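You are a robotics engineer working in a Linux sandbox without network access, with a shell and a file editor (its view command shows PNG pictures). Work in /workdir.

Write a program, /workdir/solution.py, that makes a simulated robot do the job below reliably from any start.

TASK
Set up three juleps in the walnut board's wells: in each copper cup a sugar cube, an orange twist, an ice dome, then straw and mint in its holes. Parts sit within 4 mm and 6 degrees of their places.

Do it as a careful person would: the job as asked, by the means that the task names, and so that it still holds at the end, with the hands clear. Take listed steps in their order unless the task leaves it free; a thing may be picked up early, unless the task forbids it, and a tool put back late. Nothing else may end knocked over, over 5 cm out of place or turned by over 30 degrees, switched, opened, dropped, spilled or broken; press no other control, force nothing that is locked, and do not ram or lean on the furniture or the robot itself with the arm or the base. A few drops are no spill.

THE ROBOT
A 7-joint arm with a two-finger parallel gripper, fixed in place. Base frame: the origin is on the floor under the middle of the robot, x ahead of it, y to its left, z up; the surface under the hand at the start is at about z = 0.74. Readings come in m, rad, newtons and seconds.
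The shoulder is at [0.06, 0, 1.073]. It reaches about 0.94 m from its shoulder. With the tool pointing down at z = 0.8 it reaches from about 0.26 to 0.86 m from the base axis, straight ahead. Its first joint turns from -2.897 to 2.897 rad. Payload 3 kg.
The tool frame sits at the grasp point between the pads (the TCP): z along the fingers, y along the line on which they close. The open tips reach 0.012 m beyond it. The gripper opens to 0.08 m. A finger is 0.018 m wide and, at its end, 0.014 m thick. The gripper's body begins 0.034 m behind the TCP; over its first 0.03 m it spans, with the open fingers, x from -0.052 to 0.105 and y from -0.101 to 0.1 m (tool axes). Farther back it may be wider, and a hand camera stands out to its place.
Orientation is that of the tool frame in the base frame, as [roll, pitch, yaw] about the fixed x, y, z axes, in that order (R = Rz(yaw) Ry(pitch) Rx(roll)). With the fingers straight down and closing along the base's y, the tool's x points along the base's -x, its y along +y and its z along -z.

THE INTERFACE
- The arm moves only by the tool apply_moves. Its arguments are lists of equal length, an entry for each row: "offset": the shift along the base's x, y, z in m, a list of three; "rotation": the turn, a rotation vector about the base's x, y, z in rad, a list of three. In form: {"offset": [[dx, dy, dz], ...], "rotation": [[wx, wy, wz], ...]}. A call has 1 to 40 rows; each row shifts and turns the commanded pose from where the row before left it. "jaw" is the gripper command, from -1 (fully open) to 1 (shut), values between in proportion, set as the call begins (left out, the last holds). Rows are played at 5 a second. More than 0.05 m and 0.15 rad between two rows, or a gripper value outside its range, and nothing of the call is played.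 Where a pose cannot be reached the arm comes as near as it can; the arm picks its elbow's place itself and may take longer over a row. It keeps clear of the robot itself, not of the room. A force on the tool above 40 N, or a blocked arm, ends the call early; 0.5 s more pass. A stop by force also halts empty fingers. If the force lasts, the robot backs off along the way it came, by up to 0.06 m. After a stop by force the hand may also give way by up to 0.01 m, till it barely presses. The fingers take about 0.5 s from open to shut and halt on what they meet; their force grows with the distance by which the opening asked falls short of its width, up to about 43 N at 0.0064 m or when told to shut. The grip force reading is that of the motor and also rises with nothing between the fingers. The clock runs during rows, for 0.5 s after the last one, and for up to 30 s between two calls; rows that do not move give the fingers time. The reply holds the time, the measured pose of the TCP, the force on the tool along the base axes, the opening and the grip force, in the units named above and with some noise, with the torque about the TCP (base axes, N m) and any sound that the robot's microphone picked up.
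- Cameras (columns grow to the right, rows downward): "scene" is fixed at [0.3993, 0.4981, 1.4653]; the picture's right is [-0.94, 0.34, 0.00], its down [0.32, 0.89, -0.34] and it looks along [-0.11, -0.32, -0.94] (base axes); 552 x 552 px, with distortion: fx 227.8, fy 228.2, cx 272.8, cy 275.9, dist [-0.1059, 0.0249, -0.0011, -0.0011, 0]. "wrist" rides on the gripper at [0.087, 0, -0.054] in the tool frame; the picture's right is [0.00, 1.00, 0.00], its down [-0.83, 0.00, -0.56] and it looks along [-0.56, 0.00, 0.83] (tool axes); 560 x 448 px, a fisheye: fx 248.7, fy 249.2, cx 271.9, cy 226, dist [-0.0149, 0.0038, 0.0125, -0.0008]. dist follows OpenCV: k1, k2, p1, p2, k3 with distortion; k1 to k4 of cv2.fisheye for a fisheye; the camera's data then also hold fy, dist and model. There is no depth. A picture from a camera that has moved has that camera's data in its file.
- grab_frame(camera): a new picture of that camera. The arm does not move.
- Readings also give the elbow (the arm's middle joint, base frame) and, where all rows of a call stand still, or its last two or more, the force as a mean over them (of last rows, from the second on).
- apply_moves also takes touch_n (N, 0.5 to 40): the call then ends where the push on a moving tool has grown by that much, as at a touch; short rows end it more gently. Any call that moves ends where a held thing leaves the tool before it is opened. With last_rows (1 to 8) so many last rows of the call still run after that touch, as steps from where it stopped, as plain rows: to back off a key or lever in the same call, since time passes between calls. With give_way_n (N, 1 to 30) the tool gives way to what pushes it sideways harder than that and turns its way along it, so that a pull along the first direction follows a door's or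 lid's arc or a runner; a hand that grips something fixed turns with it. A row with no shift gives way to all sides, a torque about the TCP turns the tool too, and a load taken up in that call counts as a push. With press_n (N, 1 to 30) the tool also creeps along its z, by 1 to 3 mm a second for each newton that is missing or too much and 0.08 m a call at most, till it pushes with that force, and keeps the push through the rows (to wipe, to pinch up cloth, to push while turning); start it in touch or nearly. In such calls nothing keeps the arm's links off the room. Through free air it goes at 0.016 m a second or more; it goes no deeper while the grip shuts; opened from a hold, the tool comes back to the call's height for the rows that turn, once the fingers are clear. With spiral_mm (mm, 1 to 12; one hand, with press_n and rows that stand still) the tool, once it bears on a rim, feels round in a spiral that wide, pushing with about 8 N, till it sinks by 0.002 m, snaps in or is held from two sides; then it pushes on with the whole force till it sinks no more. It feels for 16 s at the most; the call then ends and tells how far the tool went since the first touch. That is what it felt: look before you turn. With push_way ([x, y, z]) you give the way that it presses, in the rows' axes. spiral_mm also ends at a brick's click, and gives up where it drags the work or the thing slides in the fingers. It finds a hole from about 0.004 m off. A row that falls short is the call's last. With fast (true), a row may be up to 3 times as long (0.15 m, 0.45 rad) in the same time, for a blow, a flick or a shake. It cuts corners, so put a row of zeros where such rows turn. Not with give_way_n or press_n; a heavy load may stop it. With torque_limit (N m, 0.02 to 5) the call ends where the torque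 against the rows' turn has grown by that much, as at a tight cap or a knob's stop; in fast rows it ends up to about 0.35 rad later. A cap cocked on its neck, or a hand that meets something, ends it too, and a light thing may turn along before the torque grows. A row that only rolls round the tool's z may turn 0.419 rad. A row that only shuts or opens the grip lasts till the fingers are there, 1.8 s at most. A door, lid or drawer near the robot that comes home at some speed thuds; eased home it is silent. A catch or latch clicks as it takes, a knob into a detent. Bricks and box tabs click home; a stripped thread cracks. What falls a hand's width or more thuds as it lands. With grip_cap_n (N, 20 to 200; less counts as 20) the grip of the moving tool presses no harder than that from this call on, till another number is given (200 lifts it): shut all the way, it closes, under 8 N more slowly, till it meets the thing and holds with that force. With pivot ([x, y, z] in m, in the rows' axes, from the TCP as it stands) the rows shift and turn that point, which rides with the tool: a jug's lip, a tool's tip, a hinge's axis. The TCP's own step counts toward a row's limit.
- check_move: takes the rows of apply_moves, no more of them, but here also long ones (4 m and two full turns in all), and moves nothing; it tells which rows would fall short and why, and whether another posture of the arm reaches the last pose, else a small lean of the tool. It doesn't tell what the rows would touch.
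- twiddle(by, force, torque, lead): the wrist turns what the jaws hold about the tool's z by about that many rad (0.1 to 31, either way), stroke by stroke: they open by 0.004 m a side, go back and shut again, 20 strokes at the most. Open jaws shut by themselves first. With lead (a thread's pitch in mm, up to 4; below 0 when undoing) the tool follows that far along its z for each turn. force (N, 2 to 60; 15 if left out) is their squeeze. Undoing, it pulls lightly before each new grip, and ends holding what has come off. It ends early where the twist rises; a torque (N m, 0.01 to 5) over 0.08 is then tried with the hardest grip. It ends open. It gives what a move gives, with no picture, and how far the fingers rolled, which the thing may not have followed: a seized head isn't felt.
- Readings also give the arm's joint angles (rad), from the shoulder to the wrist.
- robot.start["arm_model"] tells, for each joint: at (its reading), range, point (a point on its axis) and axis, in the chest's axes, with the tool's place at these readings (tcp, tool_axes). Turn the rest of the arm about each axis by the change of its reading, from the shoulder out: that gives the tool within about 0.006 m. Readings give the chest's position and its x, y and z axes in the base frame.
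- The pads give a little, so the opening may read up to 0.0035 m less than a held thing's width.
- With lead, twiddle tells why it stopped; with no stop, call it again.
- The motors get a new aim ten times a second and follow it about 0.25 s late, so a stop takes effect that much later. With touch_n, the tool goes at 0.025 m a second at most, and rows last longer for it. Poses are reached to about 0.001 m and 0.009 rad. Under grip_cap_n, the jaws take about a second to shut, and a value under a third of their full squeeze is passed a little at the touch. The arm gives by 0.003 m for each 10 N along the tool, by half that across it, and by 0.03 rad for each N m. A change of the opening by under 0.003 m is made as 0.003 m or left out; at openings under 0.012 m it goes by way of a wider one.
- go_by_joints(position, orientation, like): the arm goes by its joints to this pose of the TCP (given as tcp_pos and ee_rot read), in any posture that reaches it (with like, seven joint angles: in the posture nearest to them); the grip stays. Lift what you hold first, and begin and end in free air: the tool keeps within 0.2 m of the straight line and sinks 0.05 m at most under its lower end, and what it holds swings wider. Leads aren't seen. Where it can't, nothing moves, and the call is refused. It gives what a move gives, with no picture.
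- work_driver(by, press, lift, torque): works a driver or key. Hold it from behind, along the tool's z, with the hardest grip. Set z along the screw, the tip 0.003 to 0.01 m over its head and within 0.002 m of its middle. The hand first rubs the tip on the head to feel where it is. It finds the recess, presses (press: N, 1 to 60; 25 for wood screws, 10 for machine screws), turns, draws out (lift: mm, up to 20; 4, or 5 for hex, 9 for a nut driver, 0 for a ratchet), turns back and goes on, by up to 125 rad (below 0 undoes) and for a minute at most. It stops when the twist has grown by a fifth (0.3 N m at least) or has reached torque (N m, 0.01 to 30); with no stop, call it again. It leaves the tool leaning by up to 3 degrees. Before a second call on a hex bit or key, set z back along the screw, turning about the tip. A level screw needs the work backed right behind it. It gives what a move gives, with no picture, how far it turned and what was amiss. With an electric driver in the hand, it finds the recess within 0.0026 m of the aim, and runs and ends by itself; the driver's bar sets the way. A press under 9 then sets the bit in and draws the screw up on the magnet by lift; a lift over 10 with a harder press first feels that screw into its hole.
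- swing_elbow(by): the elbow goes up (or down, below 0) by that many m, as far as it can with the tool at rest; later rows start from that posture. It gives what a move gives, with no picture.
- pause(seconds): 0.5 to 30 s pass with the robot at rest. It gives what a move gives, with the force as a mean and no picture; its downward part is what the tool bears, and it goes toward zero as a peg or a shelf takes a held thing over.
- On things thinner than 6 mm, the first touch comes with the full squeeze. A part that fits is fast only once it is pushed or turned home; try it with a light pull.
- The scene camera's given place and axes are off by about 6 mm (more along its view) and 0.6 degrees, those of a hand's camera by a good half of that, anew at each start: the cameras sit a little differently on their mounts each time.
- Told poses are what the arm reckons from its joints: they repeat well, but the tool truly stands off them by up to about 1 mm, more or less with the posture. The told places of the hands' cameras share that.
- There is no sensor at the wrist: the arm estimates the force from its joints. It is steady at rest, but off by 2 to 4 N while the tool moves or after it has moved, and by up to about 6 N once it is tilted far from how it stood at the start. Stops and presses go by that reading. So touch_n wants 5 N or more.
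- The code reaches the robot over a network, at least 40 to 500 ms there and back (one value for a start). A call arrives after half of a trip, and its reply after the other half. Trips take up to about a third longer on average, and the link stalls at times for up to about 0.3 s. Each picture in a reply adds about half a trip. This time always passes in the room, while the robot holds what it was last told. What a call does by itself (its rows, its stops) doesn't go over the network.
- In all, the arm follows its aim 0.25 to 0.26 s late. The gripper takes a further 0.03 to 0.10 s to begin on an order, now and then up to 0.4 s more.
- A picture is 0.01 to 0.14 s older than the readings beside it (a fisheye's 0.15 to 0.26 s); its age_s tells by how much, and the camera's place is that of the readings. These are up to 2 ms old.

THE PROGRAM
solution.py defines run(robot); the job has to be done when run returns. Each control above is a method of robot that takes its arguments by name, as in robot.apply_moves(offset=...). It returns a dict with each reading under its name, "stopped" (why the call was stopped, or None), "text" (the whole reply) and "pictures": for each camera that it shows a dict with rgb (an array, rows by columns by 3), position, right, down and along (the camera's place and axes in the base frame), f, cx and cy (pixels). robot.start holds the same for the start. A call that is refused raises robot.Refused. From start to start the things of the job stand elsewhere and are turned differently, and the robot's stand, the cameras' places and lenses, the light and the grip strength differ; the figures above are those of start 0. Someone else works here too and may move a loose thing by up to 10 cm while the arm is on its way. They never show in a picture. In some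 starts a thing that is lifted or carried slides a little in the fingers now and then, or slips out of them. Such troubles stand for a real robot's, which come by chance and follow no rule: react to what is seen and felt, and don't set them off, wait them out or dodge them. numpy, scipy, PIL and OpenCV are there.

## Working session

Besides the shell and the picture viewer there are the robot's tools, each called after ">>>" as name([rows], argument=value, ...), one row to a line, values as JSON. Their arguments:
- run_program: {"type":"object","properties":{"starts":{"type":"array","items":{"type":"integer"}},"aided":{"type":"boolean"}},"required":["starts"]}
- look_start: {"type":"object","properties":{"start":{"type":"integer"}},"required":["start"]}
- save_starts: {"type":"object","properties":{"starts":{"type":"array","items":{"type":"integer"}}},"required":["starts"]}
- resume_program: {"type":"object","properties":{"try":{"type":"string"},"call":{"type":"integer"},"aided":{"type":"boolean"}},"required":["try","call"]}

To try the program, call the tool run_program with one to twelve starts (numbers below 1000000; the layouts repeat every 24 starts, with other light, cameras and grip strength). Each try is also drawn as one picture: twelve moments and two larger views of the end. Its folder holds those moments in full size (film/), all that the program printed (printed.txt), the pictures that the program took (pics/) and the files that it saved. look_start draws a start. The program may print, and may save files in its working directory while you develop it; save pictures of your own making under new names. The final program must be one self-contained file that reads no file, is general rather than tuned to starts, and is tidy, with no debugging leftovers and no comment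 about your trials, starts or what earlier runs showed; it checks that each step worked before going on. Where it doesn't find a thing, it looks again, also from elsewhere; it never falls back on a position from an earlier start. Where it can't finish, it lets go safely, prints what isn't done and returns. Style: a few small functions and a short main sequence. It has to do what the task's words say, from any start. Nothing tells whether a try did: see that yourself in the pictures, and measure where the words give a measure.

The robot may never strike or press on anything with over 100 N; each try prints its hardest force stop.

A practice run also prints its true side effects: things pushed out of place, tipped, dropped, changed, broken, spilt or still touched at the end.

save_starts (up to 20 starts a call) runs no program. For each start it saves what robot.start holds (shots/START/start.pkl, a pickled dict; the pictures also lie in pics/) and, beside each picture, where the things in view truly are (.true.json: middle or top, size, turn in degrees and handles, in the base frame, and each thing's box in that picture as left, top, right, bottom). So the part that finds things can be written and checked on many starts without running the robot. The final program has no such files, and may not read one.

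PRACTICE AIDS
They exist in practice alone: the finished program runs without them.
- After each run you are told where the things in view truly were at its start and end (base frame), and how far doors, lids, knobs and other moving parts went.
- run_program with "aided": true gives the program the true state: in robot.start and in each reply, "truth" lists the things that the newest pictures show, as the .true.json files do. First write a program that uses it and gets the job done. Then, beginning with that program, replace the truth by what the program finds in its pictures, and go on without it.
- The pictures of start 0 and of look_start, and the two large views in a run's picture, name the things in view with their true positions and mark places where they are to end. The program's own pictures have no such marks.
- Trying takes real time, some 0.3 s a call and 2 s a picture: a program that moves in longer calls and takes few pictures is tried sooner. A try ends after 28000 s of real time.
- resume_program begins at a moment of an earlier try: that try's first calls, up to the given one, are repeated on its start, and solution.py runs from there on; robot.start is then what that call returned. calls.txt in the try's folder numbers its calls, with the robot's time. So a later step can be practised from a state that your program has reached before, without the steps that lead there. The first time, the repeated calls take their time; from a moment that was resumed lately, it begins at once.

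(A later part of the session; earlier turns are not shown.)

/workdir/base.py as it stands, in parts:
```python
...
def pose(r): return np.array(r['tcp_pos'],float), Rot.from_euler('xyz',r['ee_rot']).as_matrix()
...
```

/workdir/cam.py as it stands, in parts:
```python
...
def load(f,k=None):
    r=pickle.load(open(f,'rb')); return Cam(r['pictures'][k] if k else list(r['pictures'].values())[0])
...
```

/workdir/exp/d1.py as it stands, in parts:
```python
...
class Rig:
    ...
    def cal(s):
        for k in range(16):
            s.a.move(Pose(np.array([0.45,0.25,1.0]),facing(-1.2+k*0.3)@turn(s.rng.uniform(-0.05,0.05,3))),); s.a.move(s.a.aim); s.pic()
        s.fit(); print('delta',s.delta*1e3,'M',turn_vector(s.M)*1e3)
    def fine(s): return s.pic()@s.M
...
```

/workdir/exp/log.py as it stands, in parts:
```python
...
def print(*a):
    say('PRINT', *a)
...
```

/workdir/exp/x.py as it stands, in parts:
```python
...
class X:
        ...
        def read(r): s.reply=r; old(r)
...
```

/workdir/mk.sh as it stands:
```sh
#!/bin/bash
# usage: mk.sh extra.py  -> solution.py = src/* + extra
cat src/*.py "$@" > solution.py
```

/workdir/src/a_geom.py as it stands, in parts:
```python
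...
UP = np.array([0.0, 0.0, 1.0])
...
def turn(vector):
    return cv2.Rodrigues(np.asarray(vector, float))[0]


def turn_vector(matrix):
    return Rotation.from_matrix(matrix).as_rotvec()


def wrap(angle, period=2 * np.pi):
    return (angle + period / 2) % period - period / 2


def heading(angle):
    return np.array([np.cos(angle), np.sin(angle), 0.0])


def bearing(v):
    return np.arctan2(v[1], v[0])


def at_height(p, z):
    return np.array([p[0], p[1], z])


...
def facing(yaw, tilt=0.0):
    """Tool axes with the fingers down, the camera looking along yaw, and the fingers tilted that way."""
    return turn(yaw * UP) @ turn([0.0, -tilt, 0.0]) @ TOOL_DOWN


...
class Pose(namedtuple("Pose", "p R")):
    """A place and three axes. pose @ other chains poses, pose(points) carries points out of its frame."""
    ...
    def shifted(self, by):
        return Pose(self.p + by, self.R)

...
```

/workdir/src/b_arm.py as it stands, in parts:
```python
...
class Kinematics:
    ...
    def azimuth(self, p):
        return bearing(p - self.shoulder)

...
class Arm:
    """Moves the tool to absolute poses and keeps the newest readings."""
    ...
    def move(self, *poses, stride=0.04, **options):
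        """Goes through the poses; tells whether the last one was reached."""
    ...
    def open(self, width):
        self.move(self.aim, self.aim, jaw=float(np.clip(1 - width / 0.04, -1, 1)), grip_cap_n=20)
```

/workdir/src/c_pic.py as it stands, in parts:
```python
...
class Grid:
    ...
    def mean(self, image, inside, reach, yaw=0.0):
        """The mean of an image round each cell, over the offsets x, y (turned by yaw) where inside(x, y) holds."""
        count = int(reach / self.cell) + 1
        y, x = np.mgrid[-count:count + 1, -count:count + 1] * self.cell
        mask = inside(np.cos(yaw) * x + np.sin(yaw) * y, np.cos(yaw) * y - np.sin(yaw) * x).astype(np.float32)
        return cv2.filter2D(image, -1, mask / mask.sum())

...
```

```bash
cd /workdir && cut -c1-190 runs/028_start48/log.txt | sed -n '150,230p' | grep -v unsettled; python3 -c "
import pickle
L=pickle.load(open('runs/028_start48/log.pkl','rb'))
for i,c in enumerate(L['calls']):
    if c['grip_width'] is not None and c['grip_width']<0.01 and (i<1276): print(i,c['tag'],c['grip_width'],c['finger_force'],end=' | ')
"; python3 -c "
import json
for s in (0,5):
  T=json.load(open(f'/workdir/shots/{s}/pics/000_scene.true.json')) if s else json.load(open('/workdir/start0/pics/000_scene.json'))
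  if s: print(json.dumps(T)[:1500])
" 2>&1 | tail -3; ls shots/5 shots/5/pics
```

```text
 912  926.3    plan [387.2 175.1 746.8] 1.8 tilt 1.10
 912  926.3    plan [749.5 498.8 749. ] inf 
 923  945.4    close true-est [-0.3  0.3 -0.1] yaw -0 tilt 83
 936  958.2    held put off [ 0.6  0.1 -0.8] tilt 83/83 yaw -1 w 29.6 f 17.9 level 
 940  970.0    held put off [-0.5 -0.1 -0.6] tilt 0/0 yaw -0 w 29.6 f 17.9 level [-5.   0.1]
 949  977.5    held put off [-0.3 -0.9 -0.4] tilt 0/0 yaw -0 w 29.6 f 18.0 level [-0.9 -1.9]
 964 1004.1    inspect mint stalk 2 TRUE vs seat: true-est [-1.2 -5.   0.1] yaw 0 tilt 7 | seen foot [-2.2  1.5  0. ] mid [ 3.6 -4.  -0.5] yaw 0.4 tilt 7.4 q 0.99
 976 1023.7    held stand_up off [ 0.2  0.5 -0.5] tilt 7/7 yaw -0 w 29.2 f 17.8 level [129.7   1.7]
 986 1032.0    held stand_up off [ 0.6  0.5 -0.4] tilt 0/0 yaw -1 w 29.2 f 17.9 level [0.3 5.4]
1001 1052.7    inspect mint stalk 2 TRUE vs seat: true-est [ 3.8 -1.   0.1] yaw -1 tilt 6 | seen foot [-2.2 -2.2  0. ] mid [ 3.8  2.5 -0.5] yaw 0.5 tilt 7.0 q 1.00
1014 1073.4    held stand_up off [ 1.2  0.3 -0.4] tilt 7/7 yaw -1 w 29.2 f 18.0 level [ 16.7 121.3]
1021 1079.4    held stand_up off [ 1.7  0.3 -0.7] tilt 0/0 yaw -1 w 29.2 f 18.3 level [0.4 2.6]
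1036 1100.2    inspect mint stalk 2 TRUE vs seat: true-est [-0.2 -5.   0.1] yaw -2 tilt 7 | seen foot [-2.   2.2  0. ] mid [ 3.9 -3.4 -0.5] yaw 0.4 tilt 7.5 q 1.00
1052 1123.5    held stand_up off [ 0.5 -0.7 -0.6] tilt 7/8 yaw -3 w 29.2 f 17.7 level [131.6   2.4]
1058 1128.7    held stand_up off [ 1.1  0.4 -0.1] tilt 1/0 yaw -2 w 29.2 f 17.3 level [0.9 0. ]
1073 1149.3    inspect mint stalk 2 TRUE vs seat: true-est [ 3.8 -1.   0.1] yaw -3 tilt 5 | seen foot [-2.3 -0.1  0. ] mid [ 3.9  2.  -0.3] yaw 0.5 tilt 6.0 q 1.00
1087 1171.2    held stand_up off [ 0.5 -0.4 -0.4] tilt 6/6 yaw -4 w 28.8 f 18.0 level [46.2 94.3]
1097 1179.5    held stand_up off [0.7 0.5 0.2] tilt 0/0 yaw -4 w 28.8 f 17.3 level [0.4 5.5]
1099 1182.2 FIT straw 1
1099 1182.2    plan [701.3 429.5 808.2] 0.0 tilt 0.00
1099 1182.2    plan [664.3 462.2 808.2] 0.0 tilt 0.00
1109 1193.8    close true-est [-0.4  0.6 -0.2] yaw 5 tilt 0
1118 1207.0 PRINT the fingers missed a straw
1118 1207.0    plan [701.3 429.5 808.2] 0.0 tilt 0.00
1118 1207.0    plan [664.4 462.4 808.2] 0.0 tilt 0.00
1128 1218.2    close true-est [-0.2  0.6 -0.2] yaw 5 tilt 0
1137 1229.2 PRINT the fingers missed a straw
1137 1229.2    plan [701.3 429.5 808.2] 0.0 tilt 0.00
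1137 1229.2    plan [664.2 462.4 808.2] 0.0 tilt 0.00
1147 1240.3    close true-est [ 0.2  0.6 -0.2] yaw 5 tilt 0
1159 1254.4    held put off [-0.2  0.5 -0.4] tilt 0/1 yaw 7 w 6.8 f 1.0 level [-8.6  7.2]
1161 1259.0 PRINT a straw slipped from the fingers
1172 1267.7    plan [701.3 429.5 808.2] 0.0 tilt 0.00
1172 1267.7    plan [663.8 462.4 808.2] 0.0 tilt 0.00
1191 1287.5 PRINT a straw has been moved
1191 1287.5 FIT mint stalk 1
1191 1287.5    plan [463.3 690.2 749.6] inf 
1191 1287.5    plan [749.5 498.8 749. ] inf 
1191 1287.5 PRINT no grasp
1191 1287.5 FIT straw 0
1191 1287.5    plan [702.6 430.  808.2] 0.0 tilt 0.00
1201 1297.4    close true-est [-272.1  113.9  -49.2] yaw -7 tilt 100
1211 1309.6 PRINT the fingers missed a straw
1211 1309.6    plan [702.1 430.1 808.2] 0.0 tilt 0.00
1221 1319.8    close true-est [-272.4  113.5  -49.2] yaw -7 tilt 100
1230 1331.5 PRINT the fingers missed a straw
1230 1331.5    plan [702.4 430.5 808.2] 0.0 tilt 0.00
1240 1341.8    close true-est [-272.5  113.8  -49.2] yaw -7 tilt 100
1253 1356.8 PRINT the fingers missed a straw
1253 1356.8    plan [702.5 430.2 808.2] 0.0 tilt 0.00
1263 1367.0    close true-est [-272.1  113.3  -49.2] yaw -7 tilt 100
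1273 1379.5 PRINT the fingers missed a straw
1273 1379.5 FIT mint stalk 0
1273 1379.5    plan [463.3 690.2 749.6] inf 
1273 1379.5    plan [749.5 498.8 749. ] inf 
1273 1379.5 PRINT no grasp
1276 1385.3 END real 1069
857 take 0.0072 0.0 | 858 take 0.0072 0.0 | 880 take 0.0068 2.5 | 881 take 0.0068 2.5 | 882 put 0.0068 1.7 | 883 put/frame 0.0068 2.3 | 885 put 0.0068 2.3 | 886 put/frame 0.0068 1.6 | 888 put/settle 0.0068 2.2 | 889 put/settle 0.0068 2.8 | 890 put/settle 0.0068 2.0 | 891 put/settle 0.0068 2.1 | 892 put/settle 0.0068 2.7 | 893 put/settle 0.0068 2.1 | 894 put 0.0068 2.7 | 895 put/frame 0.0068 2.3 | 1116 take 0.008 0.1 | 1117 take 0.008 0.0 | 1135 take 0.008 0.0 | 1136 take 0.008 0.1 | 1154 take 0.0084 0.1 | 1155 take 0.0068 1.5 | 1156 put 0.0068 1.0 | 1157 put/frame 0.0068 1.0 | 1159 put 0.0068 0.8 | 1160 put/frame 0.0068 0.6 | 1161 frame 0.0068 0.3 | 1163  0.0068 0.9 | 1164 frame 0.0068 1.0 | 1166  0.0068 0.6 | 1167 frame 0.0068 0.6 | 1169  0.0068 0.7 | 1170 frame 0.0068 0.2 | 1209 take 0.008 0.1 | 1210 take 0.008 0.0 | 1228 take 0.008 0.0 | 1229 take 0.008 0.1 | 1251 take 0.0084 0.0 | 1252 take 0.006 0.1 | 1271 take 0.0088 0.0 | 1272 take 0.0072 0.0 | 1273  0.0072 0.1 | 1274 frame 0.0072 0.1 | {"time_s": 0.0, "things": [{"name": "walnut serving board", "centre": [0.562, 0.126, 0.751], "size": [0.27, 0.095, 0.022], "yaw": -89.0, "tilt": 0, "foot_top_z": [0.74, 0.762], "box": [276, 269, 322, 338]}, {"name": "copper julep cup", "centre": [0.521, 0.361, 0.787], "size": [0.06, 0.06, 0.095], "yaw": -82.0, "tilt": 0, "foot_top_z": [0.74, 0.835], "box": [265, 234, 282, 263]}, {"name": "white sugar cube", "centre": [0.55, -0.085, 0.751], "size": [0.015, 0.015, 0.015], "yaw": -87.0, "tilt": 0, "foot_top_z": [0.744, 0.759], "box": [304, 352, 310, 360]}, {"name": "orange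 twist", "centre": [0.552, -0.131, 0.751], "size": [0.024, 0.016, 0.014], "yaw": -93.0, "tilt": 0, "foot_top_z": [0.744, 0.758], "box": [308, 365, 315, 376]}, {"name": "crushed ice dome", "centre": [0.68, 0.223, 0.784], "size": [0.058, 0.058, 0.08], "yaw": -90.0, "tilt": 0, "foot_top_z": [0.744, 0.823], "box": [316, 258, 333, 281]}, {"name": "black paper straw", "centre": [0.757, -0.059, 0.808], "size": [0.007, 0.007, 0.125], "yaw": -85.0, "tilt": 0, "foot_top_z": [0.746, 0.871], "box": [375, 312, 386, 334]}, {"name": "mint stalk", "centre": [0.389, 0.132, 0.749], "size": [0.033, 0.031, 0.124], "yaw": -152.0, "tilt": 83, "foot_top_z": [0.726, 0.772], "box": [231, 290, 254, 318]}, {"name": "copper julep cup", "centre": [0.606, 0.34, 0.787], "size": [0.06, 0.06, 0.095], "yaw": -85.0, "tilt": 0, "foot_top_z": [0.74, 0.835], "box": [289, 235, 306, 264]}, {"name": "white sugar cube", "centre": [0.597, -0.082, 0.751]
shots/5:
pics
start.pkl

shots/5/pics:
000_scene.json
000_scene.png
000_scene.true.json
000_wrist.json
000_wrist.png
000_wrist.true.json
```

```bash
cd /workdir && cat > exp/s2.py <<'EOF'

def run(robot):
    a=Arm(robot)
    def jaw(w,n=4,**k):
        r=robot.apply_moves(offset=[[0,0,0]]*n,rotation=[[0,0,0]]*n,jaw=1-w/40,**k); a.read(r); return '%.1f/%.1f'%(r['grip_width']*1e3,r['finger_force'])
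    T=[t for t in robot.start['truth'] if 'paper straw' in t['name']]
    c=np.mean([t['centre'] for t in T],0); az=a.joints.azimuth(c)
    a.move(Pose(at_height(c-0.05*heading(az),1.03),facing(az))); a.move(a.aim)
    T=[t for t in robot.grab_frame(camera='wrist')['truth'] if 'paper straw' in t['name']]
    print('free',[(jaw(18),jaw(w))[1] for w in (6.4,6.4,6.4,6.0,6.0,5.0,5.0)])
    row=bearing(np.array(T[0]['centre'])-T[-1]['centre']); yaw=az+wrap(row+np.pi/2-az,np.pi)
    for k,t in enumerate(T):
        G=Pose(at_height(t['centre'],0.859),facing(yaw)); jaw(18)
        a.move(G.shifted(0.06*UP)); a.move(G,touch_n=6); a.move(a.aim)
        if k==0: print('nocap',[(w,jaw(18),jaw(w),jaw(w))[::3] for w in (6.6,6.4,6.4,6.4,6.2,6.2,6.2)])
        if k==1: print('step',[(w,jaw(w,6)) for w in (7.4,7.0,6.8,6.6,6.5,6.4,6.3,6.2,6.1)])
        if k==2: print('cap',[(w,jaw(18),jaw(w,grip_cap_n=20),jaw(w))[::3] for w in (6.6,6.4,6.4,6.4,6.2,6.2,6.2)])
        jaw(18); a.move(G.shifted(0.06*UP))
EOF
./mk.sh exp/s2.py
```

```text
(no output)
```

>>> run_program(starts=[1,2,5,48], aided=true)

```text
start 1: the program ran to its end; ended at 109 s after 59 calls; force stops 0; side effects: none; picture: runs/036_start1/film.png
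truly, at the start (base frame, m): walnut serving board middle [0.346, 0.516, 0.751], turned -45.0 degrees; copper julep cup middle [0.128, 0.607, 0.787], turned -133.0 degrees; white sugar cube middle [0.483, 0.354, 0.751], turned -38.0 degrees; orange twist middle [0.52, 0.326, 0.751], turned -44.0 degrees; crushed ice dome middle [0.327, 0.692, 0.784], turned -46.0 degrees; black paper straw middle [0.593, 0.544, 0.808], turned -45.0 degrees; mint stalk middle [0.361, 0.283, 0.749], turned -71.0 degrees; copper julep cup middle [0.327, 0.833, 0.787], turned -37.0 degrees; white sugar cube middle [0.512, 0.391, 0.751], turned -31.0 degrees; orange twist middle [0.548, 0.363, 0.751], turned -38.0 degrees; crushed ice dome middle [0.389, 0.629, 0.784], turned -46.0 degrees; black paper straw middle [0.629, 0.508, 0.808], turned -45.0 degrees; mint stalk middle [0.27, 0.414, 0.749], turned -160.0 degrees; copper julep cup middle [0.433, 0.734, 0.787], turned 125.0 degrees; white sugar cube middle [0.541, 0.428, 0.751], turned -24.0 degrees; orange twist middle [0.577, 0.4, 0.751], turned -32.0 degrees
truly, at the end (base frame, m): walnut serving board middle [0.346, 0.516, 0.751], turned -45.0 degrees; copper julep cup middle [0.128, 0.607, 0.787], turned -133.0 degrees; white sugar cube middle [0.483, 0.354, 0.751], turned -38.0 degrees; orange twist middle [0.52, 0.326, 0.751], turned -44.0 degrees; crushed ice dome middle [0.327, 0.692, 0.784], turned -46.0 degrees; black paper straw middle [0.593, 0.544, 0.809], turned -43.0 degrees; mint stalk middle [0.361, 0.283, 0.749], turned -71.0 degrees; copper julep cup middle [0.327, 0.833, 0.787], turned -37.0 degrees; white sugar cube middle [0.512, 0.391, 0.751], turned -31.0 degrees; orange twist middle [0.548, 0.363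, 0.751], turned -38.0 degrees; crushed ice dome middle [0.389, 0.629, 0.784], turned -46.0 degrees; black paper straw middle [0.629, 0.508, 0.809], turned -45.0 degrees; mint stalk middle [0.27, 0.414, 0.749], turned -160.0 degrees; copper julep cup middle [0.433, 0.734, 0.787], turned 125.0 degrees; white sugar cube middle [0.541, 0.428, 0.751], turned -24.0 degrees; orange twist middle [0.577, 0.4, 0.751], turned -32.0 degrees
free ['5.4/0.0', '6.9/0.0', '5.7/0.0', '5.4/0.1', '6.9/0.1', '5.7/0.1', '5.1/0.1']
nocap [(6.6, '7.2/2.1'), (6.4, '6.9/2.8'), (6.4, '6.9/2.7'), (6.4, '6.9/2.5'), (6.2, '6.9/3.1'), (6.2, '6.9/3.4'), (6.2, '6.9/2.6')]
step [(7.4, '8.1/0.0'), (7.0, '8.1/0.0'), (6.8, '8.1/0.1'), (6.6, '8.1/0.1'), (6.5, '8.1/0.1'), (6.4, '8.1/0.1'), (6.3, '8.1/0.1'), (6.2, '8.1/0.1'), (6.1, '6.9/3.4')]

start 2: the program ran to its end; ended at 96 s after 59 calls; force stops 0; side effects: jl straw0 broken; picture: runs/036_start2/film.png
truly, at the start (base frame, m): walnut serving board middle [0.28, 0.477, 0.751], turned 135.0 degrees; copper julep cup middle [0.101, 0.602, 0.787], turned -74.0 degrees; white sugar cube middle [0.484, 0.402, 0.751], turned -51.0 degrees; orange twist middle [0.513, 0.366, 0.751], turned -57.0 degrees; crushed ice dome middle [0.344, 0.659, 0.784], turned -31.0 degrees; black paper straw middle [0.629, 0.576, 0.808], turned -53.0 degrees; mint stalk middle [0.58, 0.642, 0.749], turned 135.0 degrees; copper julep cup middle [0.281, 0.756, 0.787], turned -69.0 degrees; white sugar cube middle [0.52, 0.432, 0.751], turned -44.0 degrees; orange twist middle [0.549, 0.396, 0.751], turned -51.0 degrees; crushed ice dome middle [0.42, 0.614, 0.784], turned -31.0 degrees; black paper straw middle [0.659, 0.536, 0.808], turned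 -53.0 degrees; mint stalk middle [0.533, 0.279, 0.753], turned 124.0 degrees; copper julep cup middle [0.433, 0.812, 0.787], turned 49.0 degrees; white sugar cube middle [0.557, 0.461, 0.751], turned -37.0 degrees; orange twist middle [0.586, 0.425, 0.751], turned -45.0 degrees
truly, at the end (base frame, m): walnut serving board middle [0.28, 0.477, 0.751], turned 135.0 degrees; copper julep cup middle [0.101, 0.602, 0.787], turned -74.0 degrees; white sugar cube middle [0.484, 0.402, 0.751], turned -51.0 degrees; orange twist middle [0.513, 0.366, 0.751], turned -57.0 degrees; crushed ice dome middle [0.344, 0.659, 0.784], turned -31.0 degrees; black paper straw middle [0.631, 0.574, 0.809], turned -53.0 degrees; mint stalk middle [0.58, 0.642, 0.749], turned 135.0 degrees; copper julep cup middle [0.281, 0.756, 0.787], turned -69.0 degrees; white sugar cube middle [0.52, 0.432, 0.751], turned -44.0 degrees; orange twist middle [0.549, 0.396, 0.751], turned -51.0 degrees; crushed ice dome middle [0.42, 0.614, 0.784], turned -31.0 degrees; black paper straw middle [0.659, 0.536, 0.809], turned -53.0 degrees; mint stalk middle [0.533, 0.279, 0.753], turned 124.0 degrees; copper julep cup middle [0.433, 0.812, 0.787], turned 49.0 degrees; white sugar cube middle [0.557, 0.461, 0.751], turned -37.0 degrees; orange twist middle [0.586, 0.425, 0.751], turned -45.0 degrees
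free ['6.0/0.1', '5.8/0.1', '5.6/0.0', '5.0/0.1', '6.2/0.0', '4.2/0.0', '4.6/0.0']
nocap [(6.6, '6.6/0.1'), (6.4, '7.2/0.1'), (6.4, '6.4/0.1'), (6.4, '7.0/0.1'), (6.2, '6.2/0.0'), (6.2, '6.2/0.1'), (6.2, '6.8/0.1')]
step [(7.4, '7.2/0.0'), (7.0, '7.2/0.0'), (6.8, '7.2/0.0'), (6.6, '7.2/0.0'), (6.5, '7.2/0.1'), (6.4, '7.2/0.1'), (6.3, '7.2/0.2'), (6.2, '7.2/0.0'), (6.1, '7.2/0.0')]

start 5: the program ran to its end; ended at 97 s after 59 calls; force stops 0; side effects: none; picture: runs/036_start5/film.png
truly, at the start (base frame, m): walnut serving board middle [0.562, 0.126, 0.751], turned -89.0 degrees; copper julep cup middle [0.521, 0.361, 0.787], turned -82.0 degrees; white sugar cube middle [0.55, -0.085, 0.751], turned -87.0 degrees; orange twist middle [0.552, -0.131, 0.751], turned -93.0 degrees; crushed ice dome middle [0.68, 0.223, 0.784], turned -90.0 degrees; black paper straw middle [0.757, -0.059, 0.808], turned -85.0 degrees; mint stalk middle [0.389, 0.132, 0.749], turned -152.0 degrees; copper julep cup middle [0.606, 0.34, 0.787], turned -85.0 degrees; white sugar cube middle [0.597, -0.082, 0.751], turned -80.0 degrees; orange twist middle [0.599, -0.128, 0.751], turned -87.0 degrees; crushed ice dome middle [0.68, 0.135, 0.784], turned -90.0 degrees; black paper straw middle [0.762, -0.109, 0.808], turned -85.0 degrees; mint stalk middle [0.754, 0.01, 0.754], turned 42.0 degrees; copper julep cup middle [0.745, 0.345, 0.787], turned -84.0 degrees; white sugar cube middle [0.643, -0.08, 0.751], turned -73.0 degrees; orange twist middle [0.646, -0.126, 0.751], turned -81.0 degrees
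truly, at the end (base frame, m): walnut serving board middle [0.562, 0.126, 0.751], turned -89.0 degrees; copper julep cup middle [0.521, 0.361, 0.787], turned -82.0 degrees; white sugar cube middle [0.55, -0.085, 0.751], turned -87.0 degrees; orange twist middle [0.552, -0.131, 0.751], turned -93.0 degrees; crushed ice dome middle [0.68, 0.223, 0.784], turned -90.0 degrees; black paper straw middle [0.757, -0.06, 0.808], turned -82.0 degrees; mint stalk middle [0.389, 0.132, 0.749], turned -152.0 degrees; copper julep cup middle [0.606, 0.34, 0.787], turned -85.0 degrees; white sugar cube middle [0.597, -0.082, 0.751], turned -80.0 degrees; orange twist middle [0.599, -0.128, 0.751], turned -87.0 degrees; crushed ice dome middle [0.68, 0.135, 0.784], turned -90.0 degrees; black paper straw middle [0.762, -0.11, 0.809], turned -85.0 degrees; mint stalk middle [0.754, 0.01, 0.754], turned 42.0 degrees; copper julep cup middle [0.745, 0.345, 0.787], turned -84.0 degrees; white sugar cube middle [0.643, -0.08, 0.751], turned -73.0 degrees; orange twist middle [0.646, -0.126, 0.751], turned -81.0 degrees
free ['5.5/0.1', '6.7/0.0', '5.5/0.0', '5.3/0.0', '6.5/0.2', '5.0/0.0', '4.3/0.1']
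nocap [(6.6, '7.0/2.5'), (6.4, '7.0/2.9'), (6.4, '7.0/3.4'), (6.4, '7.0/3.9'), (6.2, '7.0/3.5'), (6.2, '7.0/4.0'), (6.2, '7.0/3.8')]
step [(7.4, '8.0/0.1'), (7.0, '8.0/0.0'), (6.8, '8.0/0.1'), (6.6, '8.0/0.0'), (6.5, '8.0/0.1'), (6.4, '8.0/0.0'), (6.3, '8.0/0.0'), (6.2, '8.0/0.1'), (6.1, '7.0/3.9')]

start 48: the program ran to its end; ended at 91 s after 59 calls; force stops 0; side effects: jl straw0 broken; picture: runs/036_start48/film.png
truly, at the start (base frame, m): walnut serving board middle [0.359, 0.505, 0.751], turned -45.0 degrees; copper julep cup middle [0.257, 0.393, 0.787], turned 1.0 degrees; white sugar cube middle [0.515, 0.318, 0.751], turned -47.0 degrees; orange twist middle [0.546, 0.284, 0.751], turned -53.0 degrees; crushed ice dome middle [0.389, 0.632, 0.784], turned -44.0 degrees; black paper straw middle [0.626, 0.495, 0.808], turned -40.0 degrees; mint stalk middle [0.386, 0.177, 0.749], turned 53.0 degrees; copper julep cup middle [0.07, 0.505, 0.787], turned -133.0 degrees; white sugar cube middle [0.549, 0.35, 0.751], turned -40.0 degrees; orange twist middle [0.581, 0.316, 0.751], turned -47.0 degrees; crushed ice dome middle [0.452, 0.571, 0.784], turned -44.0 degrees; black paper straw middle [0.664, 0.463, 0.808], turned -40.0 degrees; mint stalk middle [0.751, 0.5, 0.749], turned -64.0 degrees; copper julep cup middle [0.338, 0.747, 0.787], turned -44.0 degrees; white sugar cube middle [0.584, 0.382, 0.751], turned -33.0 degrees; orange twist middle [0.615, 0.348, 0.751], turned -41.0 degrees
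truly, at the end (base frame, m): walnut serving board middle [0.359, 0.505, 0.751], turned -45.0 degrees; copper julep cup middle [0.257, 0.393, 0.787], turned 1.0 degrees; white sugar cube middle [0.515, 0.318, 0.751], turned -47.0 degrees; orange twist middle [0.546, 0.284, 0.751], turned -53.0 degrees; crushed ice dome middle [0.389, 0.632, 0.784], turned -44.0 degrees; black paper straw middle [0.626, 0.495, 0.809], turned -38.0 degrees; mint stalk middle [0.386, 0.177, 0.749], turned 53.0 degrees; copper julep cup middle [0.07, 0.505, 0.787], turned -133.0 degrees; white sugar cube middle [0.549, 0.35, 0.751], turned -40.0 degrees; orange twist middle [0.581, 0.316, 0.751], turned -47.0 degrees; crushed ice dome middle [0.452, 0.571, 0.784], turned -44.0 degrees; black paper straw middle [0.664, 0.463, 0.808], turned -40.0 degrees; mint stalk middle [0.751, 0.5, 0.749], turned -64.0 degrees; copper julep cup middle [0.338, 0.747, 0.787], turned -44.0 degrees; white sugar cube middle [0.584, 0.382, 0.751], turned -33.0 degrees; orange twist middle [0.615, 0.348, 0.751], turned -41.0 degrees
free ['6.8/0.1', '6.0/0.1', '5.6/0.1', '5.6/0.0', '6.8/0.2', '5.6/0.0', '5.6/0.0']
nocap [(6.6, '7.2/0.1'), (6.4, '7.2/0.1'), (6.4, '6.0/0.0'), (6.4, '6.0/0.0'), (6.2, '6.4/0.1'), (6.2, '6.4/0.0'), (6.2, '6.8/0.1')]
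step [(7.4, '7.6/0.1'), (7.0, '7.6/0.0'), (6.8, '7.6/0.0'), (6.6, '7.6/0.0'), (6.5, '7.6/0.0'), (6.4, '7.6/0.0'), (6.3, '7.6/0.1'), (6.2, '7.6/0.1'), (6.1, '7.6/0.1')]
```

```bash
cd /workdir && cat > exp/s3.py <<'EOF'

def run(robot):
    a=Arm(robot); out=open('log.txt','w')
    def jaw(w,n=5):
        r=robot.apply_moves(offset=[[0,0,0]]*n,rotation=[[0,0,0]]*n,jaw=1-w/40,grip_cap_n=20); a.read(r); f=r['finger_force']
        return '%.1f'%(r['grip_width']*1e3)+('/%.1f'%f if f>0.25 else '')
    T=[t for t in robot.start['truth'] if 'paper straw' in t['name']]
    c=np.mean([t['centre'] for t in T],0); az=a.joints.azimuth(c)
    a.move(Pose(at_height(c-0.05*heading(az),1.03),facing(az))); a.move(a.aim)
    T=[np.array(t['centre']) for t in robot.grab_frame(camera='wrist')['truth'] if 'paper straw' in t['name']]
    if len(T)==2: T.append(2*T[1]-T[0])
    for frm in (18,13,10.5): print('free',frm,*[jaw(frm,2)+'>'+jaw(6.8) for _ in range(9)],file=out)
    row=bearing(T[0]-T[-1]); yaw=az+wrap(row+np.pi/2-az,np.pi)
    for t,(frm,w) in zip(T,((18,6.9),(10.5,6.9),(13,6.5))):
        G=Pose(at_height(t,0.859),facing(yaw)); jaw(18)
        a.move(G.shifted(0.06*UP)); a.move(G,touch_n=6); a.move(a.aim)
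        print('straw',frm,w,*[(jaw(frm,2),jaw(w))[1] for _ in range(14)],file=out)
        jaw(18); a.move(G.shifted(0.06*UP))
    out.close()
EOF
./mk.sh exp/s3.py
```

```text
(no output)
```

>>> run_program(starts=[2,48,1,11], aided=true)

```text
start 2: the program ran to its end; ended at 237 s after 159 calls; force stops 0; side effects: none; picture: runs/037_start2/film.png
truly, at the start (base frame, m): walnut serving board middle [0.28, 0.477, 0.751], turned 135.0 degrees; copper julep cup middle [0.101, 0.602, 0.787], turned -74.0 degrees; white sugar cube middle [0.484, 0.402, 0.751], turned -51.0 degrees; orange twist middle [0.513, 0.366, 0.751], turned -57.0 degrees; crushed ice dome middle [0.344, 0.659, 0.784], turned -31.0 degrees; black paper straw middle [0.629, 0.576, 0.808], turned -53.0 degrees; mint stalk middle [0.58, 0.642, 0.749], turned 135.0 degrees; copper julep cup middle [0.281, 0.756, 0.787], turned -69.0 degrees; white sugar cube middle [0.52, 0.432, 0.751], turned -44.0 degrees; orange twist middle [0.549, 0.396, 0.751], turned -51.0 degrees; crushed ice dome middle [0.42, 0.614, 0.784], turned -31.0 degrees; black paper straw middle [0.659, 0.536, 0.808], turned -53.0 degrees; mint stalk middle [0.533, 0.279, 0.753], turned 124.0 degrees; copper julep cup middle [0.433, 0.812, 0.787], turned 49.0 degrees; white sugar cube middle [0.557, 0.461, 0.751], turned -37.0 degrees; orange twist middle [0.586, 0.425, 0.751], turned -45.0 degrees
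truly, at the end (base frame, m): walnut serving board middle [0.28, 0.477, 0.751], turned 135.0 degrees; copper julep cup middle [0.101, 0.602, 0.787], turned -74.0 degrees; white sugar cube middle [0.484, 0.402, 0.751], turned -51.0 degrees; orange twist middle [0.513, 0.366, 0.751], turned -57.0 degrees; crushed ice dome middle [0.344, 0.659, 0.784], turned -31.0 degrees; black paper straw middle [0.629, 0.576, 0.808], turned -50.0 degrees; mint stalk middle [0.58, 0.642, 0.749], turned 135.0 degrees; copper julep cup middle [0.281, 0.756, 0.787], turned -69.0 degrees; white sugar cube middle [0.52, 0.432, 0.751], turned -44.0 degrees; orange twist middle [0.549, 0.396, 0.751], turned -51.0 degrees; crushed ice dome middle [0.42, 0.614, 0.784], turned -31.0 degrees; black paper straw middle [0.659, 0.536, 0.808], turned -53.0 degrees; mint stalk middle [0.533, 0.279, 0.753], turned 124.0 degrees; copper julep cup middle [0.433, 0.812, 0.787], turned 49.0 degrees; white sugar cube middle [0.557, 0.461, 0.751], turned -37.0 degrees; orange twist middle [0.586, 0.425, 0.751], turned -45.0 degrees

start 48: the program ran to its end; ended at 250 s after 159 calls; force stops 0; side effects: jl straw2 broken; picture: runs/037_start48/film.png
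truly, at the start (base frame, m): walnut serving board middle [0.359, 0.505, 0.751], turned -45.0 degrees; copper julep cup middle [0.257, 0.393, 0.787], turned 1.0 degrees; white sugar cube middle [0.515, 0.318, 0.751], turned -47.0 degrees; orange twist middle [0.546, 0.284, 0.751], turned -53.0 degrees; crushed ice dome middle [0.389, 0.632, 0.784], turned -44.0 degrees; black paper straw middle [0.626, 0.495, 0.808], turned -40.0 degrees; mint stalk middle [0.386, 0.177, 0.749], turned 53.0 degrees; copper julep cup middle [0.07, 0.505, 0.787], turned -133.0 degrees; white sugar cube middle [0.549, 0.35, 0.751], turned -40.0 degrees; orange twist middle [0.581, 0.316, 0.751], turned -47.0 degrees; crushed ice dome middle [0.452, 0.571, 0.784], turned -44.0 degrees; black paper straw middle [0.664, 0.463, 0.808], turned -40.0 degrees; mint stalk middle [0.751, 0.5, 0.749], turned -64.0 degrees; copper julep cup middle [0.338, 0.747, 0.787], turned -44.0 degrees; white sugar cube middle [0.584, 0.382, 0.751], turned -33.0 degrees; orange twist middle [0.615, 0.348, 0.751], turned -41.0 degrees
truly, at the end (base frame, m): walnut serving board middle [0.359, 0.505, 0.751], turned -45.0 degrees; copper julep cup middle [0.257, 0.393, 0.787], turned 1.0 degrees; white sugar cube middle [0.515, 0.318, 0.751], turned -47.0 degrees; orange twist middle [0.546, 0.284, 0.751], turned -53.0 degrees; crushed ice dome middle [0.389, 0.632, 0.784], turned -44.0 degrees; black paper straw middle [0.625, 0.495, 0.808], turned -43.0 degrees; mint stalk middle [0.386, 0.177, 0.749], turned 53.0 degrees; copper julep cup middle [0.07, 0.505, 0.787], turned -133.0 degrees; white sugar cube middle [0.549, 0.35, 0.751], turned -40.0 degrees; orange twist middle [0.581, 0.316, 0.751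], turned -47.0 degrees; crushed ice dome middle [0.452, 0.571, 0.784], turned -44.0 degrees; black paper straw middle [0.664, 0.463, 0.808], turned -41.0 degrees; mint stalk middle [0.751, 0.5, 0.749], turned -64.0 degrees; copper julep cup middle [0.338, 0.747, 0.787], turned -44.0 degrees; white sugar cube middle [0.584, 0.382, 0.751], turned -33.0 degrees; orange twist middle [0.615, 0.348, 0.751], turned -41.0 degrees

start 1: the program ran to its end; ended at 278 s after 159 calls; force stops 0; side effects: none; picture: runs/037_start1/film.png
truly, at the start (base frame, m): walnut serving board middle [0.346, 0.516, 0.751], turned -45.0 degrees; copper julep cup middle [0.128, 0.607, 0.787], turned -133.0 degrees; white sugar cube middle [0.483, 0.354, 0.751], turned -38.0 degrees; orange twist middle [0.52, 0.326, 0.751], turned -44.0 degrees; crushed ice dome middle [0.327, 0.692, 0.784], turned -46.0 degrees; black paper straw middle [0.593, 0.544, 0.808], turned -45.0 degrees; mint stalk middle [0.361, 0.283, 0.749], turned -71.0 degrees; copper julep cup middle [0.327, 0.833, 0.787], turned -37.0 degrees; white sugar cube middle [0.512, 0.391, 0.751], turned -31.0 degrees; orange twist middle [0.548, 0.363, 0.751], turned -38.0 degrees; crushed ice dome middle [0.389, 0.629, 0.784], turned -46.0 degrees; black paper straw middle [0.629, 0.508, 0.808], turned -45.0 degrees; mint stalk middle [0.27, 0.414, 0.749], turned -160.0 degrees; copper julep cup middle [0.433, 0.734, 0.787], turned 125.0 degrees; white sugar cube middle [0.541, 0.428, 0.751], turned -24.0 degrees; orange twist middle [0.577, 0.4, 0.751], turned -32.0 degrees
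truly, at the end (base frame, m): walnut serving board middle [0.346, 0.516, 0.751], turned -45.0 degrees; copper julep cup middle [0.128, 0.607, 0.787], turned -133.0 degrees; white sugar cube middle [0.483, 0.354, 0.751], turned -38.0 degrees; orange twist middle [0.52, 0.326, 0.751], turned -44.0 degrees; crushed ice dome middle [0.327, 0.692, 0.784], turned -46.0 degrees; black paper straw middle [0.593, 0.544, 0.808], turned -43.0 degrees; mint stalk middle [0.361, 0.283, 0.749], turned -71.0 degrees; copper julep cup middle [0.327, 0.833, 0.787], turned -37.0 degrees; white sugar cube middle [0.512, 0.391, 0.751], turned -31.0 degrees; orange twist middle [0.548, 0.363, 0.751], turned -38.0 degrees; crushed ice dome middle [0.389, 0.629, 0.784], turned -46.0 degrees; black paper straw middle [0.629, 0.508, 0.808], turned -46.0 degrees; mint stalk middle [0.27, 0.414, 0.749], turned -160.0 degrees; copper julep cup middle [0.433, 0.734, 0.787], turned 125.0 degrees; white sugar cube middle [0.541, 0.428, 0.751], turned -24.0 degrees; orange twist middle [0.577, 0.4, 0.751], turned -32.0 degrees

start 11: the program ran to its end; ended at 224 s after 159 calls; force stops 0; side effects: none; picture: runs/037_start11/film.png
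truly, at the start (base frame, m): walnut serving board middle [0.391, 0.549, 0.751], turned -44.0 degrees; copper julep cup middle [0.152, 0.554, 0.787], turned -23.0 degrees; white sugar cube middle [0.503, 0.392, 0.751], turned -44.0 degrees; orange twist middle [0.536, 0.36, 0.751], turned -50.0 degrees; crushed ice dome middle [0.394, 0.709, 0.784], turned -45.0 degrees; black paper straw middle [0.653, 0.576, 0.808], turned -44.0 degrees; mint stalk middle [0.597, 0.617, 0.754], turned 86.0 degrees; copper julep cup middle [0.261, 0.509, 0.787], turned 10.0 degrees; white sugar cube middle [0.536, 0.426, 0.751], turned -37.0 degrees; orange twist middle [0.569, 0.393, 0.751], turned -44.0 degrees; crushed ice dome middle [0.456, 0.647, 0.784], turned -45.0 degrees; black paper straw middle [0.69, 0.541, 0.808], turned -44.0 degrees; mint stalk middle [0.655, 0.44, 0.753], turned -135.0 degrees; copper julep cup middle [0.22, 0.706, 0.787], turned 44.0 degrees; white sugar cube middle [0.569, 0.459, 0.751], turned -30.0 degrees; orange twist middle [0.602, 0.427, 0.751], turned -38.0 degrees
truly, at the end (base frame, m): walnut serving board middle [0.391, 0.549, 0.751], turned -44.0 degrees; copper julep cup middle [0.152, 0.554, 0.787], turned -23.0 degrees; white sugar cube middle [0.503, 0.392, 0.751], turned -44.0 degrees; orange twist middle [0.536, 0.36, 0.751], turned -50.0 degrees; crushed ice dome middle [0.394, 0.709, 0.784], turned -45.0 degrees; black paper straw middle [0.653, 0.576, 0.808], turned -44.0 degrees; mint stalk middle [0.597, 0.617, 0.754], turned 86.0 degrees; copper julep cup middle [0.261, 0.509, 0.787], turned 10.0 degrees; white sugar cube middle [0.536, 0.426, 0.751], turned -37.0 degrees; orange twist middle [0.569, 0.393, 0.751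], turned -44.0 degrees; crushed ice dome middle [0.456, 0.647, 0.784], turned -45.0 degrees; black paper straw middle [0.69, 0.541, 0.808], turned -44.0 degrees; mint stalk middle [0.655, 0.44, 0.753], turned -135.0 degrees; copper julep cup middle [0.22, 0.706, 0.787], turned 44.0 degrees; white sugar cube middle [0.569, 0.459, 0.751], turned -30.0 degrees; orange twist middle [0.602, 0.427, 0.751], turned -38.0 degrees
```

```bash
cd /workdir && for d in runs/037_*; do echo $d; cat $d/log.txt; done
```

```text
runs/037_start1
free 18 17.7>7.2 18.3>6.6 17.7>7.2 18.3>6.6 17.4>7.2 18.0>6.3 18.3>6.6 18.6>6.9 18.0>6.3
free 13 13.2>6.6 12.6>7.2 13.2>6.3 13.2>6.3 13.5>6.9 12.9>7.5 12.6>7.2 13.2>6.3 13.2>6.3
free 10.5 10.5>6.9 10.8>6.0 10.2>6.3 10.2>6.3 10.5>6.9 9.9>7.5 10.5>6.9 9.9>6.0 10.8>6.0
straw 18 6.9 7.2/2.3 7.5 6.9/3.3 6.9/3.1 7.2/1.9 6.9/2.5 7.8 7.8 7.8 7.5 7.2/0.5 8.1 6.9/3.1 7.2/1.5
straw 10.5 6.9 7.5 7.5 7.2/1.6 7.2/2.9 6.9/3.6 7.2/1.4 7.2/1.4 6.9/2.6 6.9/3.1 6.9/3.0 6.9/2.7 6.9/3.3 6.9/3.2 6.9/3.3
straw 13 6.5 6.9/2.9 6.9/3.2 6.9/2.9 6.9/3.1 6.9/3.3 6.9/3.0 6.9/3.1 6.9/3.0 6.9/2.7 6.9/3.3 6.9/3.0 6.9/3.2 6.9/3.5 6.9/3.1
runs/037_start11
free 18 18.1>5.9 18.1>5.9 18.1>5.9 18.1>6.2 18.1>6.2 18.1>6.5 17.5>7.0 17.8>5.9 18.1>5.9
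free 13 13.0>5.9 13.0>7.8 12.7>7.6 12.4>7.0 13.0>6.2 13.2>6.2 13.2>6.2 13.2>6.5 13.5>7.0
free 10.5 10.8>6.2 10.3>6.5 10.5>7.0 10.8>7.8 10.8>7.6 10.5>7.6 10.5/0.3>7.0 10.8>7.8 10.8>7.6
straw 18 6.9 7.0 6.2 6.5 6.7 7.6 7.0 6.5 7.0 6.2 6.5 6.7 7.3 6.7 7.8
straw 10.5 6.9 7.3 6.7 7.8 7.3 7.0 6.2 6.5 7.0 6.2 5.9 5.9 5.9 6.2 6.7
straw 13 6.5 7.3 6.7 7.3 6.5 7.3 6.5 7.0 6.2 6.5 6.7 5.7 7.3 6.7 7.3
runs/037_start2
free 18 17.0>6.8 17.8>6.8 17.8>7.6 17.6>7.0 18.0>7.2 18.2>6.4 18.4>6.8 17.8>7.6 18.4>6.8
free 13 12.8>7.8 12.8>7.6 12.4>7.0 13.0>6.0 13.2>6.0 13.2>6.2 13.2>6.4 13.4>6.8 12.8>7.6
free 10.5 10.6>6.2 10.2>6.2 10.2>6.4 10.4>6.8 10.8>5.8 10.8>7.6 10.6>7.4 10.4>7.6 10.4>7.0
straw 18 6.9 7.0/2.6 7.0/3.5 7.0/3.0 7.0/3.1 7.0/2.9 7.0/3.4 7.0/2.8 7.0/1.9 7.0/3.7 7.0/2.5 7.0/2.6 7.2 7.0/1.5 7.0/2.9
straw 10.5 6.9 7.0/1.0 7.0/2.0 7.0/1.5 7.0/2.4 7.0/0.3 7.0/2.3 7.0/2.6 7.0/3.4 7.0/3.1 7.0/2.9 7.0/1.0 7.0/2.9 7.0/2.8 7.0/3.4
straw 13 6.5 7.0/2.8 7.0/3.2 7.0/2.9 7.0/3.0 7.0/2.7 7.0/3.7 7.0/3.2 7.0/3.5 7.0/2.6 7.0/2.6 7.0/2.9 7.0/2.4 7.0/3.0 7.0/3.2
runs/037_start48
free 18 17.2>8.0 18.0>7.6 18.4>9.2 18.0>8.4 18.4>6.4 18.4>6.4 18.0>8.4 18.4>7.6 17.6>6.0
free 13 13.2>8.0 13.2>8.4 13.2>8.4 12.4>6.0 13.2>8.0 13.2>8.0 13.2>8.4 12.4>6.0 12.8>8.0
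free 10.5 10.8>6.0 10.0>12.0 10.4>8.0 10.0>8.0 10.4>6.4 10.4>6.4 10.0>6.0 10.0>7.6 10.4>8.4
straw 18 6.9 8.0 8.8/0.3 8.0 8.8 8.8 7.2/4.4 8.8 8.8 8.4 7.2/1.8 8.4 8.8 8.4 7.6
straw 10.5 6.9 8.4 7.2 7.6 7.6 8.0 8.4 8.4 7.2/4.4 8.0 8.4 8.4 7.2/2.7 8.0 8.0
straw 13 6.5 6.4 7.2 7.2 8.0 8.0 8.0 8.0 8.0 8.0 6.8 7.6 7.6 6.8 6.4
```

```bash
cd /workdir && sed -n '1,/def fine/p' exp/d1.py > exp/l3.py && cat >> exp/l3.py <<'EOF'
    def level(s,R,policy,tol=0.0004,most=70):
        a=s.a; n=0; goal=Pose(a.aim.p,turn(s.delta)@R); az=a.joints.azimuth(a.aim.p); A=turn(az*UP); e=np.zeros(3)
        for k in range(most):
            size=s.rng.uniform(0.012,0.022)*s.rng.choice([-1,1])
            if policy==0: w=size*A[:,np.argmax(np.abs(e@A)[:2])]
            if policy==1: w=size*heading(bearing(e))
            if policy==2: w=size*np.eye(3)[np.argmax(np.abs(e)[:2])]
            goal=Pose(goal.p,turn(-0.12*e)@goal.R)
            a.move(Pose(goal.p,turn(w)@goal.R),goal)
            e=turn_vector(turn(-s.delta)@a.pose.R@R.T)*[1,1,0]
            if np.linalg.norm(e)<tol+0.0006:
                n+=1; e=turn_vector(s.fine()@R.T)*[1,1,0]
            s.out.append((policy,k,w@A,e@A))
            if np.linalg.norm(e)<tol: break
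        return k+1,n
def run(robot):
    s=Rig(robot); s.cal(); out=open('log.txt','w')
    for p,yaw in (([0.55,0.05,0.86],0.1),([0.35,0.5,0.86],0.3),([0.5,0.33,0.86],2.2),([0.3,0.45,0.86],1.0)):
        res={0:[],1:[],2:[]}
        for rep in range(3):
            for policy in res:
                s.a.move(Pose(np.array(p)+0.15*UP,facing(yaw)@turn(s.rng.uniform(-0.06,0.06,3))))
                res[policy].append(s.level(facing(yaw),policy))
        print(p,yaw,res,file=out,flush=True)
    pickle.dump(s.out,open('out.pkl','wb'))
EOF
./mk.sh exp/l3.py
```

```text
(no output)
```

>>> run_program(starts=[48,29], aided=true)

```text
start 48: the program ran to its end; ended at 1839 s after 2017 calls; force stops 0; side effects: none; picture: runs/038_start48/film.png
truly, at the start (base frame, m): walnut serving board middle [0.359, 0.505, 0.751], turned -45.0 degrees; copper julep cup middle [0.257, 0.393, 0.787], turned 1.0 degrees; white sugar cube middle [0.515, 0.318, 0.751], turned -47.0 degrees; orange twist middle [0.546, 0.284, 0.751], turned -53.0 degrees; crushed ice dome middle [0.389, 0.632, 0.784], turned -44.0 degrees; black paper straw middle [0.626, 0.495, 0.808], turned -40.0 degrees; mint stalk middle [0.386, 0.177, 0.749], turned 53.0 degrees; copper julep cup middle [0.07, 0.505, 0.787], turned -133.0 degrees; white sugar cube middle [0.549, 0.35, 0.751], turned -40.0 degrees; orange twist middle [0.581, 0.316, 0.751], turned -47.0 degrees; crushed ice dome middle [0.452, 0.571, 0.784], turned -44.0 degrees; black paper straw middle [0.664, 0.463, 0.808], turned -40.0 degrees; mint stalk middle [0.751, 0.5, 0.749], turned -64.0 degrees; copper julep cup middle [0.338, 0.747, 0.787], turned -44.0 degrees; white sugar cube middle [0.584, 0.382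, 0.751], turned -33.0 degrees; orange twist middle [0.615, 0.348, 0.751], turned -41.0 degrees
truly, at the end (base frame, m): walnut serving board middle [0.359, 0.505, 0.751], turned -45.0 degrees; copper julep cup middle [0.257, 0.393, 0.787], turned 1.0 degrees; white sugar cube middle [0.515, 0.318, 0.751], turned -47.0 degrees; orange twist middle [0.546, 0.284, 0.751], turned -53.0 degrees; crushed ice dome middle [0.389, 0.632, 0.784], turned -44.0 degrees; black paper straw middle [0.626, 0.495, 0.808], turned -40.0 degrees; mint stalk middle [0.386, 0.177, 0.749], turned 53.0 degrees; copper julep cup middle [0.07, 0.505, 0.787], turned -133.0 degrees; white sugar cube middle [0.549, 0.35, 0.751], turned -40.0 degrees; orange twist middle [0.581, 0.316, 0.751], turned -47.0 degrees; crushed ice dome middle [0.452, 0.571, 0.784], turned -44.0 degrees; black paper straw middle [0.664, 0.463, 0.808], turned -40.0 degrees; mint stalk middle [0.751, 0.5, 0.749], turned -64.0 degrees; copper julep cup middle [0.338, 0.747, 0.787], turned -44.0 degrees; white sugar cube middle [0.584, 0.382, 0.751], turned -33.0 degrees; orange twist middle [0.615, 0.348, 0.751], turned -41.0 degrees
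delta [-1.7 -0.9 -3.5] M [  467.    468.7 -1523.2]

start 29: the program ran to its end; ended at 2377 s after 2339 calls; force stops 0; side effects: none; picture: runs/038_start29/film.png
truly, at the start (base frame, m): walnut serving board middle [0.562, 0.126, 0.751], turned -89.0 degrees; copper julep cup middle [0.521, 0.361, 0.787], turned -82.0 degrees; white sugar cube middle [0.55, -0.085, 0.751], turned -87.0 degrees; orange twist middle [0.552, -0.131, 0.751], turned -93.0 degrees; crushed ice dome middle [0.68, 0.223, 0.784], turned -90.0 degrees; black paper straw middle [0.757, -0.06, 0.808], turned -85.0 degrees; mint stalk middle [0.389, 0.132, 0.749], turned -152.0 degrees; copper julep cup middle [0.606, 0.339, 0.787], turned -86.0 degrees; white sugar cube middle [0.596, -0.083, 0.751], turned -80.0 degrees; orange twist middle [0.599, -0.128, 0.751], turned -87.0 degrees; crushed ice dome middle [0.68, 0.135, 0.784], turned -90.0 degrees; black paper straw middle [0.762, -0.109, 0.808], turned -85.0 degrees; mint stalk middle [0.754, 0.01, 0.754], turned 42.0 degrees; copper julep cup middle [0.745, 0.345, 0.787], turned -84.0 degrees; white sugar cube middle [0.643, -0.08, 0.751], turned -73.0 degrees; orange twist middle [0.646, -0.126, 0.751], turned -81.0 degrees
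truly, at the end (base frame, m): walnut serving board middle [0.562, 0.126, 0.751], turned -89.0 degrees; copper julep cup middle [0.521, 0.361, 0.787], turned -82.0 degrees; white sugar cube middle [0.55, -0.085, 0.751], turned -87.0 degrees; crushed ice dome middle [0.68, 0.223, 0.784], turned -90.0 degrees; black paper straw middle [0.757, -0.06, 0.808], turned -85.0 degrees; mint stalk middle [0.389, 0.132, 0.749], turned -152.0 degrees; copper julep cup middle [0.606, 0.339, 0.787], turned -86.0 degrees; white sugar cube middle [0.596, -0.083, 0.751], turned -80.0 degrees; crushed ice dome middle [0.68, 0.135, 0.784], turned -90.0 degrees; black paper straw middle [0.762, -0.109, 0.808], turned -85.0 degrees; mint stalk middle [0.754, 0.01, 0.754], turned 42.0 degrees; copper julep cup middle [0.745, 0.345, 0.787], turned -84.0 degrees; white sugar cube middle [0.643, -0.08, 0.751], turned -73.0 degrees; crushed ice dome middle [0.68, 0.047, 0.784], turned -90.0 degrees; black paper straw middle [0.767, -0.159, 0.808], turned -85.0 degrees; mint stalk middle [0.783, 0.162, 0.749], turned 32.0 degrees
delta [-0.5  0.8  4.5] M [  468.7   466.  -1514.5]
```

```bash
cd /workdir; for d in runs/038_*; do echo $d; cat $d/log.txt; done
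```

```text
runs/038_start29
[0.55, 0.05, 0.86] 0.1 {0: [(70, 4), (37, 2), (70, 5)], 1: [(70, 6), (70, 2), (70, 2)], 2: [(70, 3), (70, 4), (70, 5)]}
[0.35, 0.5, 0.86] 0.3 {0: [(70, 4), (70, 3), (70, 0)], 1: [(70, 3), (70, 3), (70, 6)], 2: [(70, 0), (70, 9), (70, 1)]}
[0.5, 0.33, 0.86] 2.2 {0: [(57, 6), (15, 4), (31, 6)], 1: [(18, 2), (8, 2), (45, 9)], 2: [(39, 1), (70, 3), (34, 5)]}
[0.3, 0.45, 0.86] 1.0 {0: [(70, 0), (70, 2), (70, 3)], 1: [(26, 2), (70, 6), (70, 4)], 2: [(70, 2), (70, 3), (70, 3)]}
runs/038_start48
[0.55, 0.05, 0.86] 0.1 {0: [(29, 4), (70, 2), (70, 12)], 1: [(55, 4), (69, 10), (70, 13)], 2: [(70, 2), (25, 2), (70, 9)]}
[0.35, 0.5, 0.86] 0.3 {0: [(8, 2), (18, 7), (26, 9)], 1: [(32, 7), (29, 9), (16, 1)], 2: [(51, 6), (70, 2), (4, 1)]}
[0.5, 0.33, 0.86] 2.2 {0: [(11, 2), (70, 8), (70, 1)], 1: [(26, 2), (36, 9), (52, 6)], 2: [(70, 4), (20, 1), (70, 3)]}
[0.3, 0.45, 0.86] 1.0 {0: [(68, 9), (34, 3), (35, 8)], 1: [(70, 7), (70, 2), (70, 5)], 2: [(70, 1), (70, 3), (61, 2)]}
```

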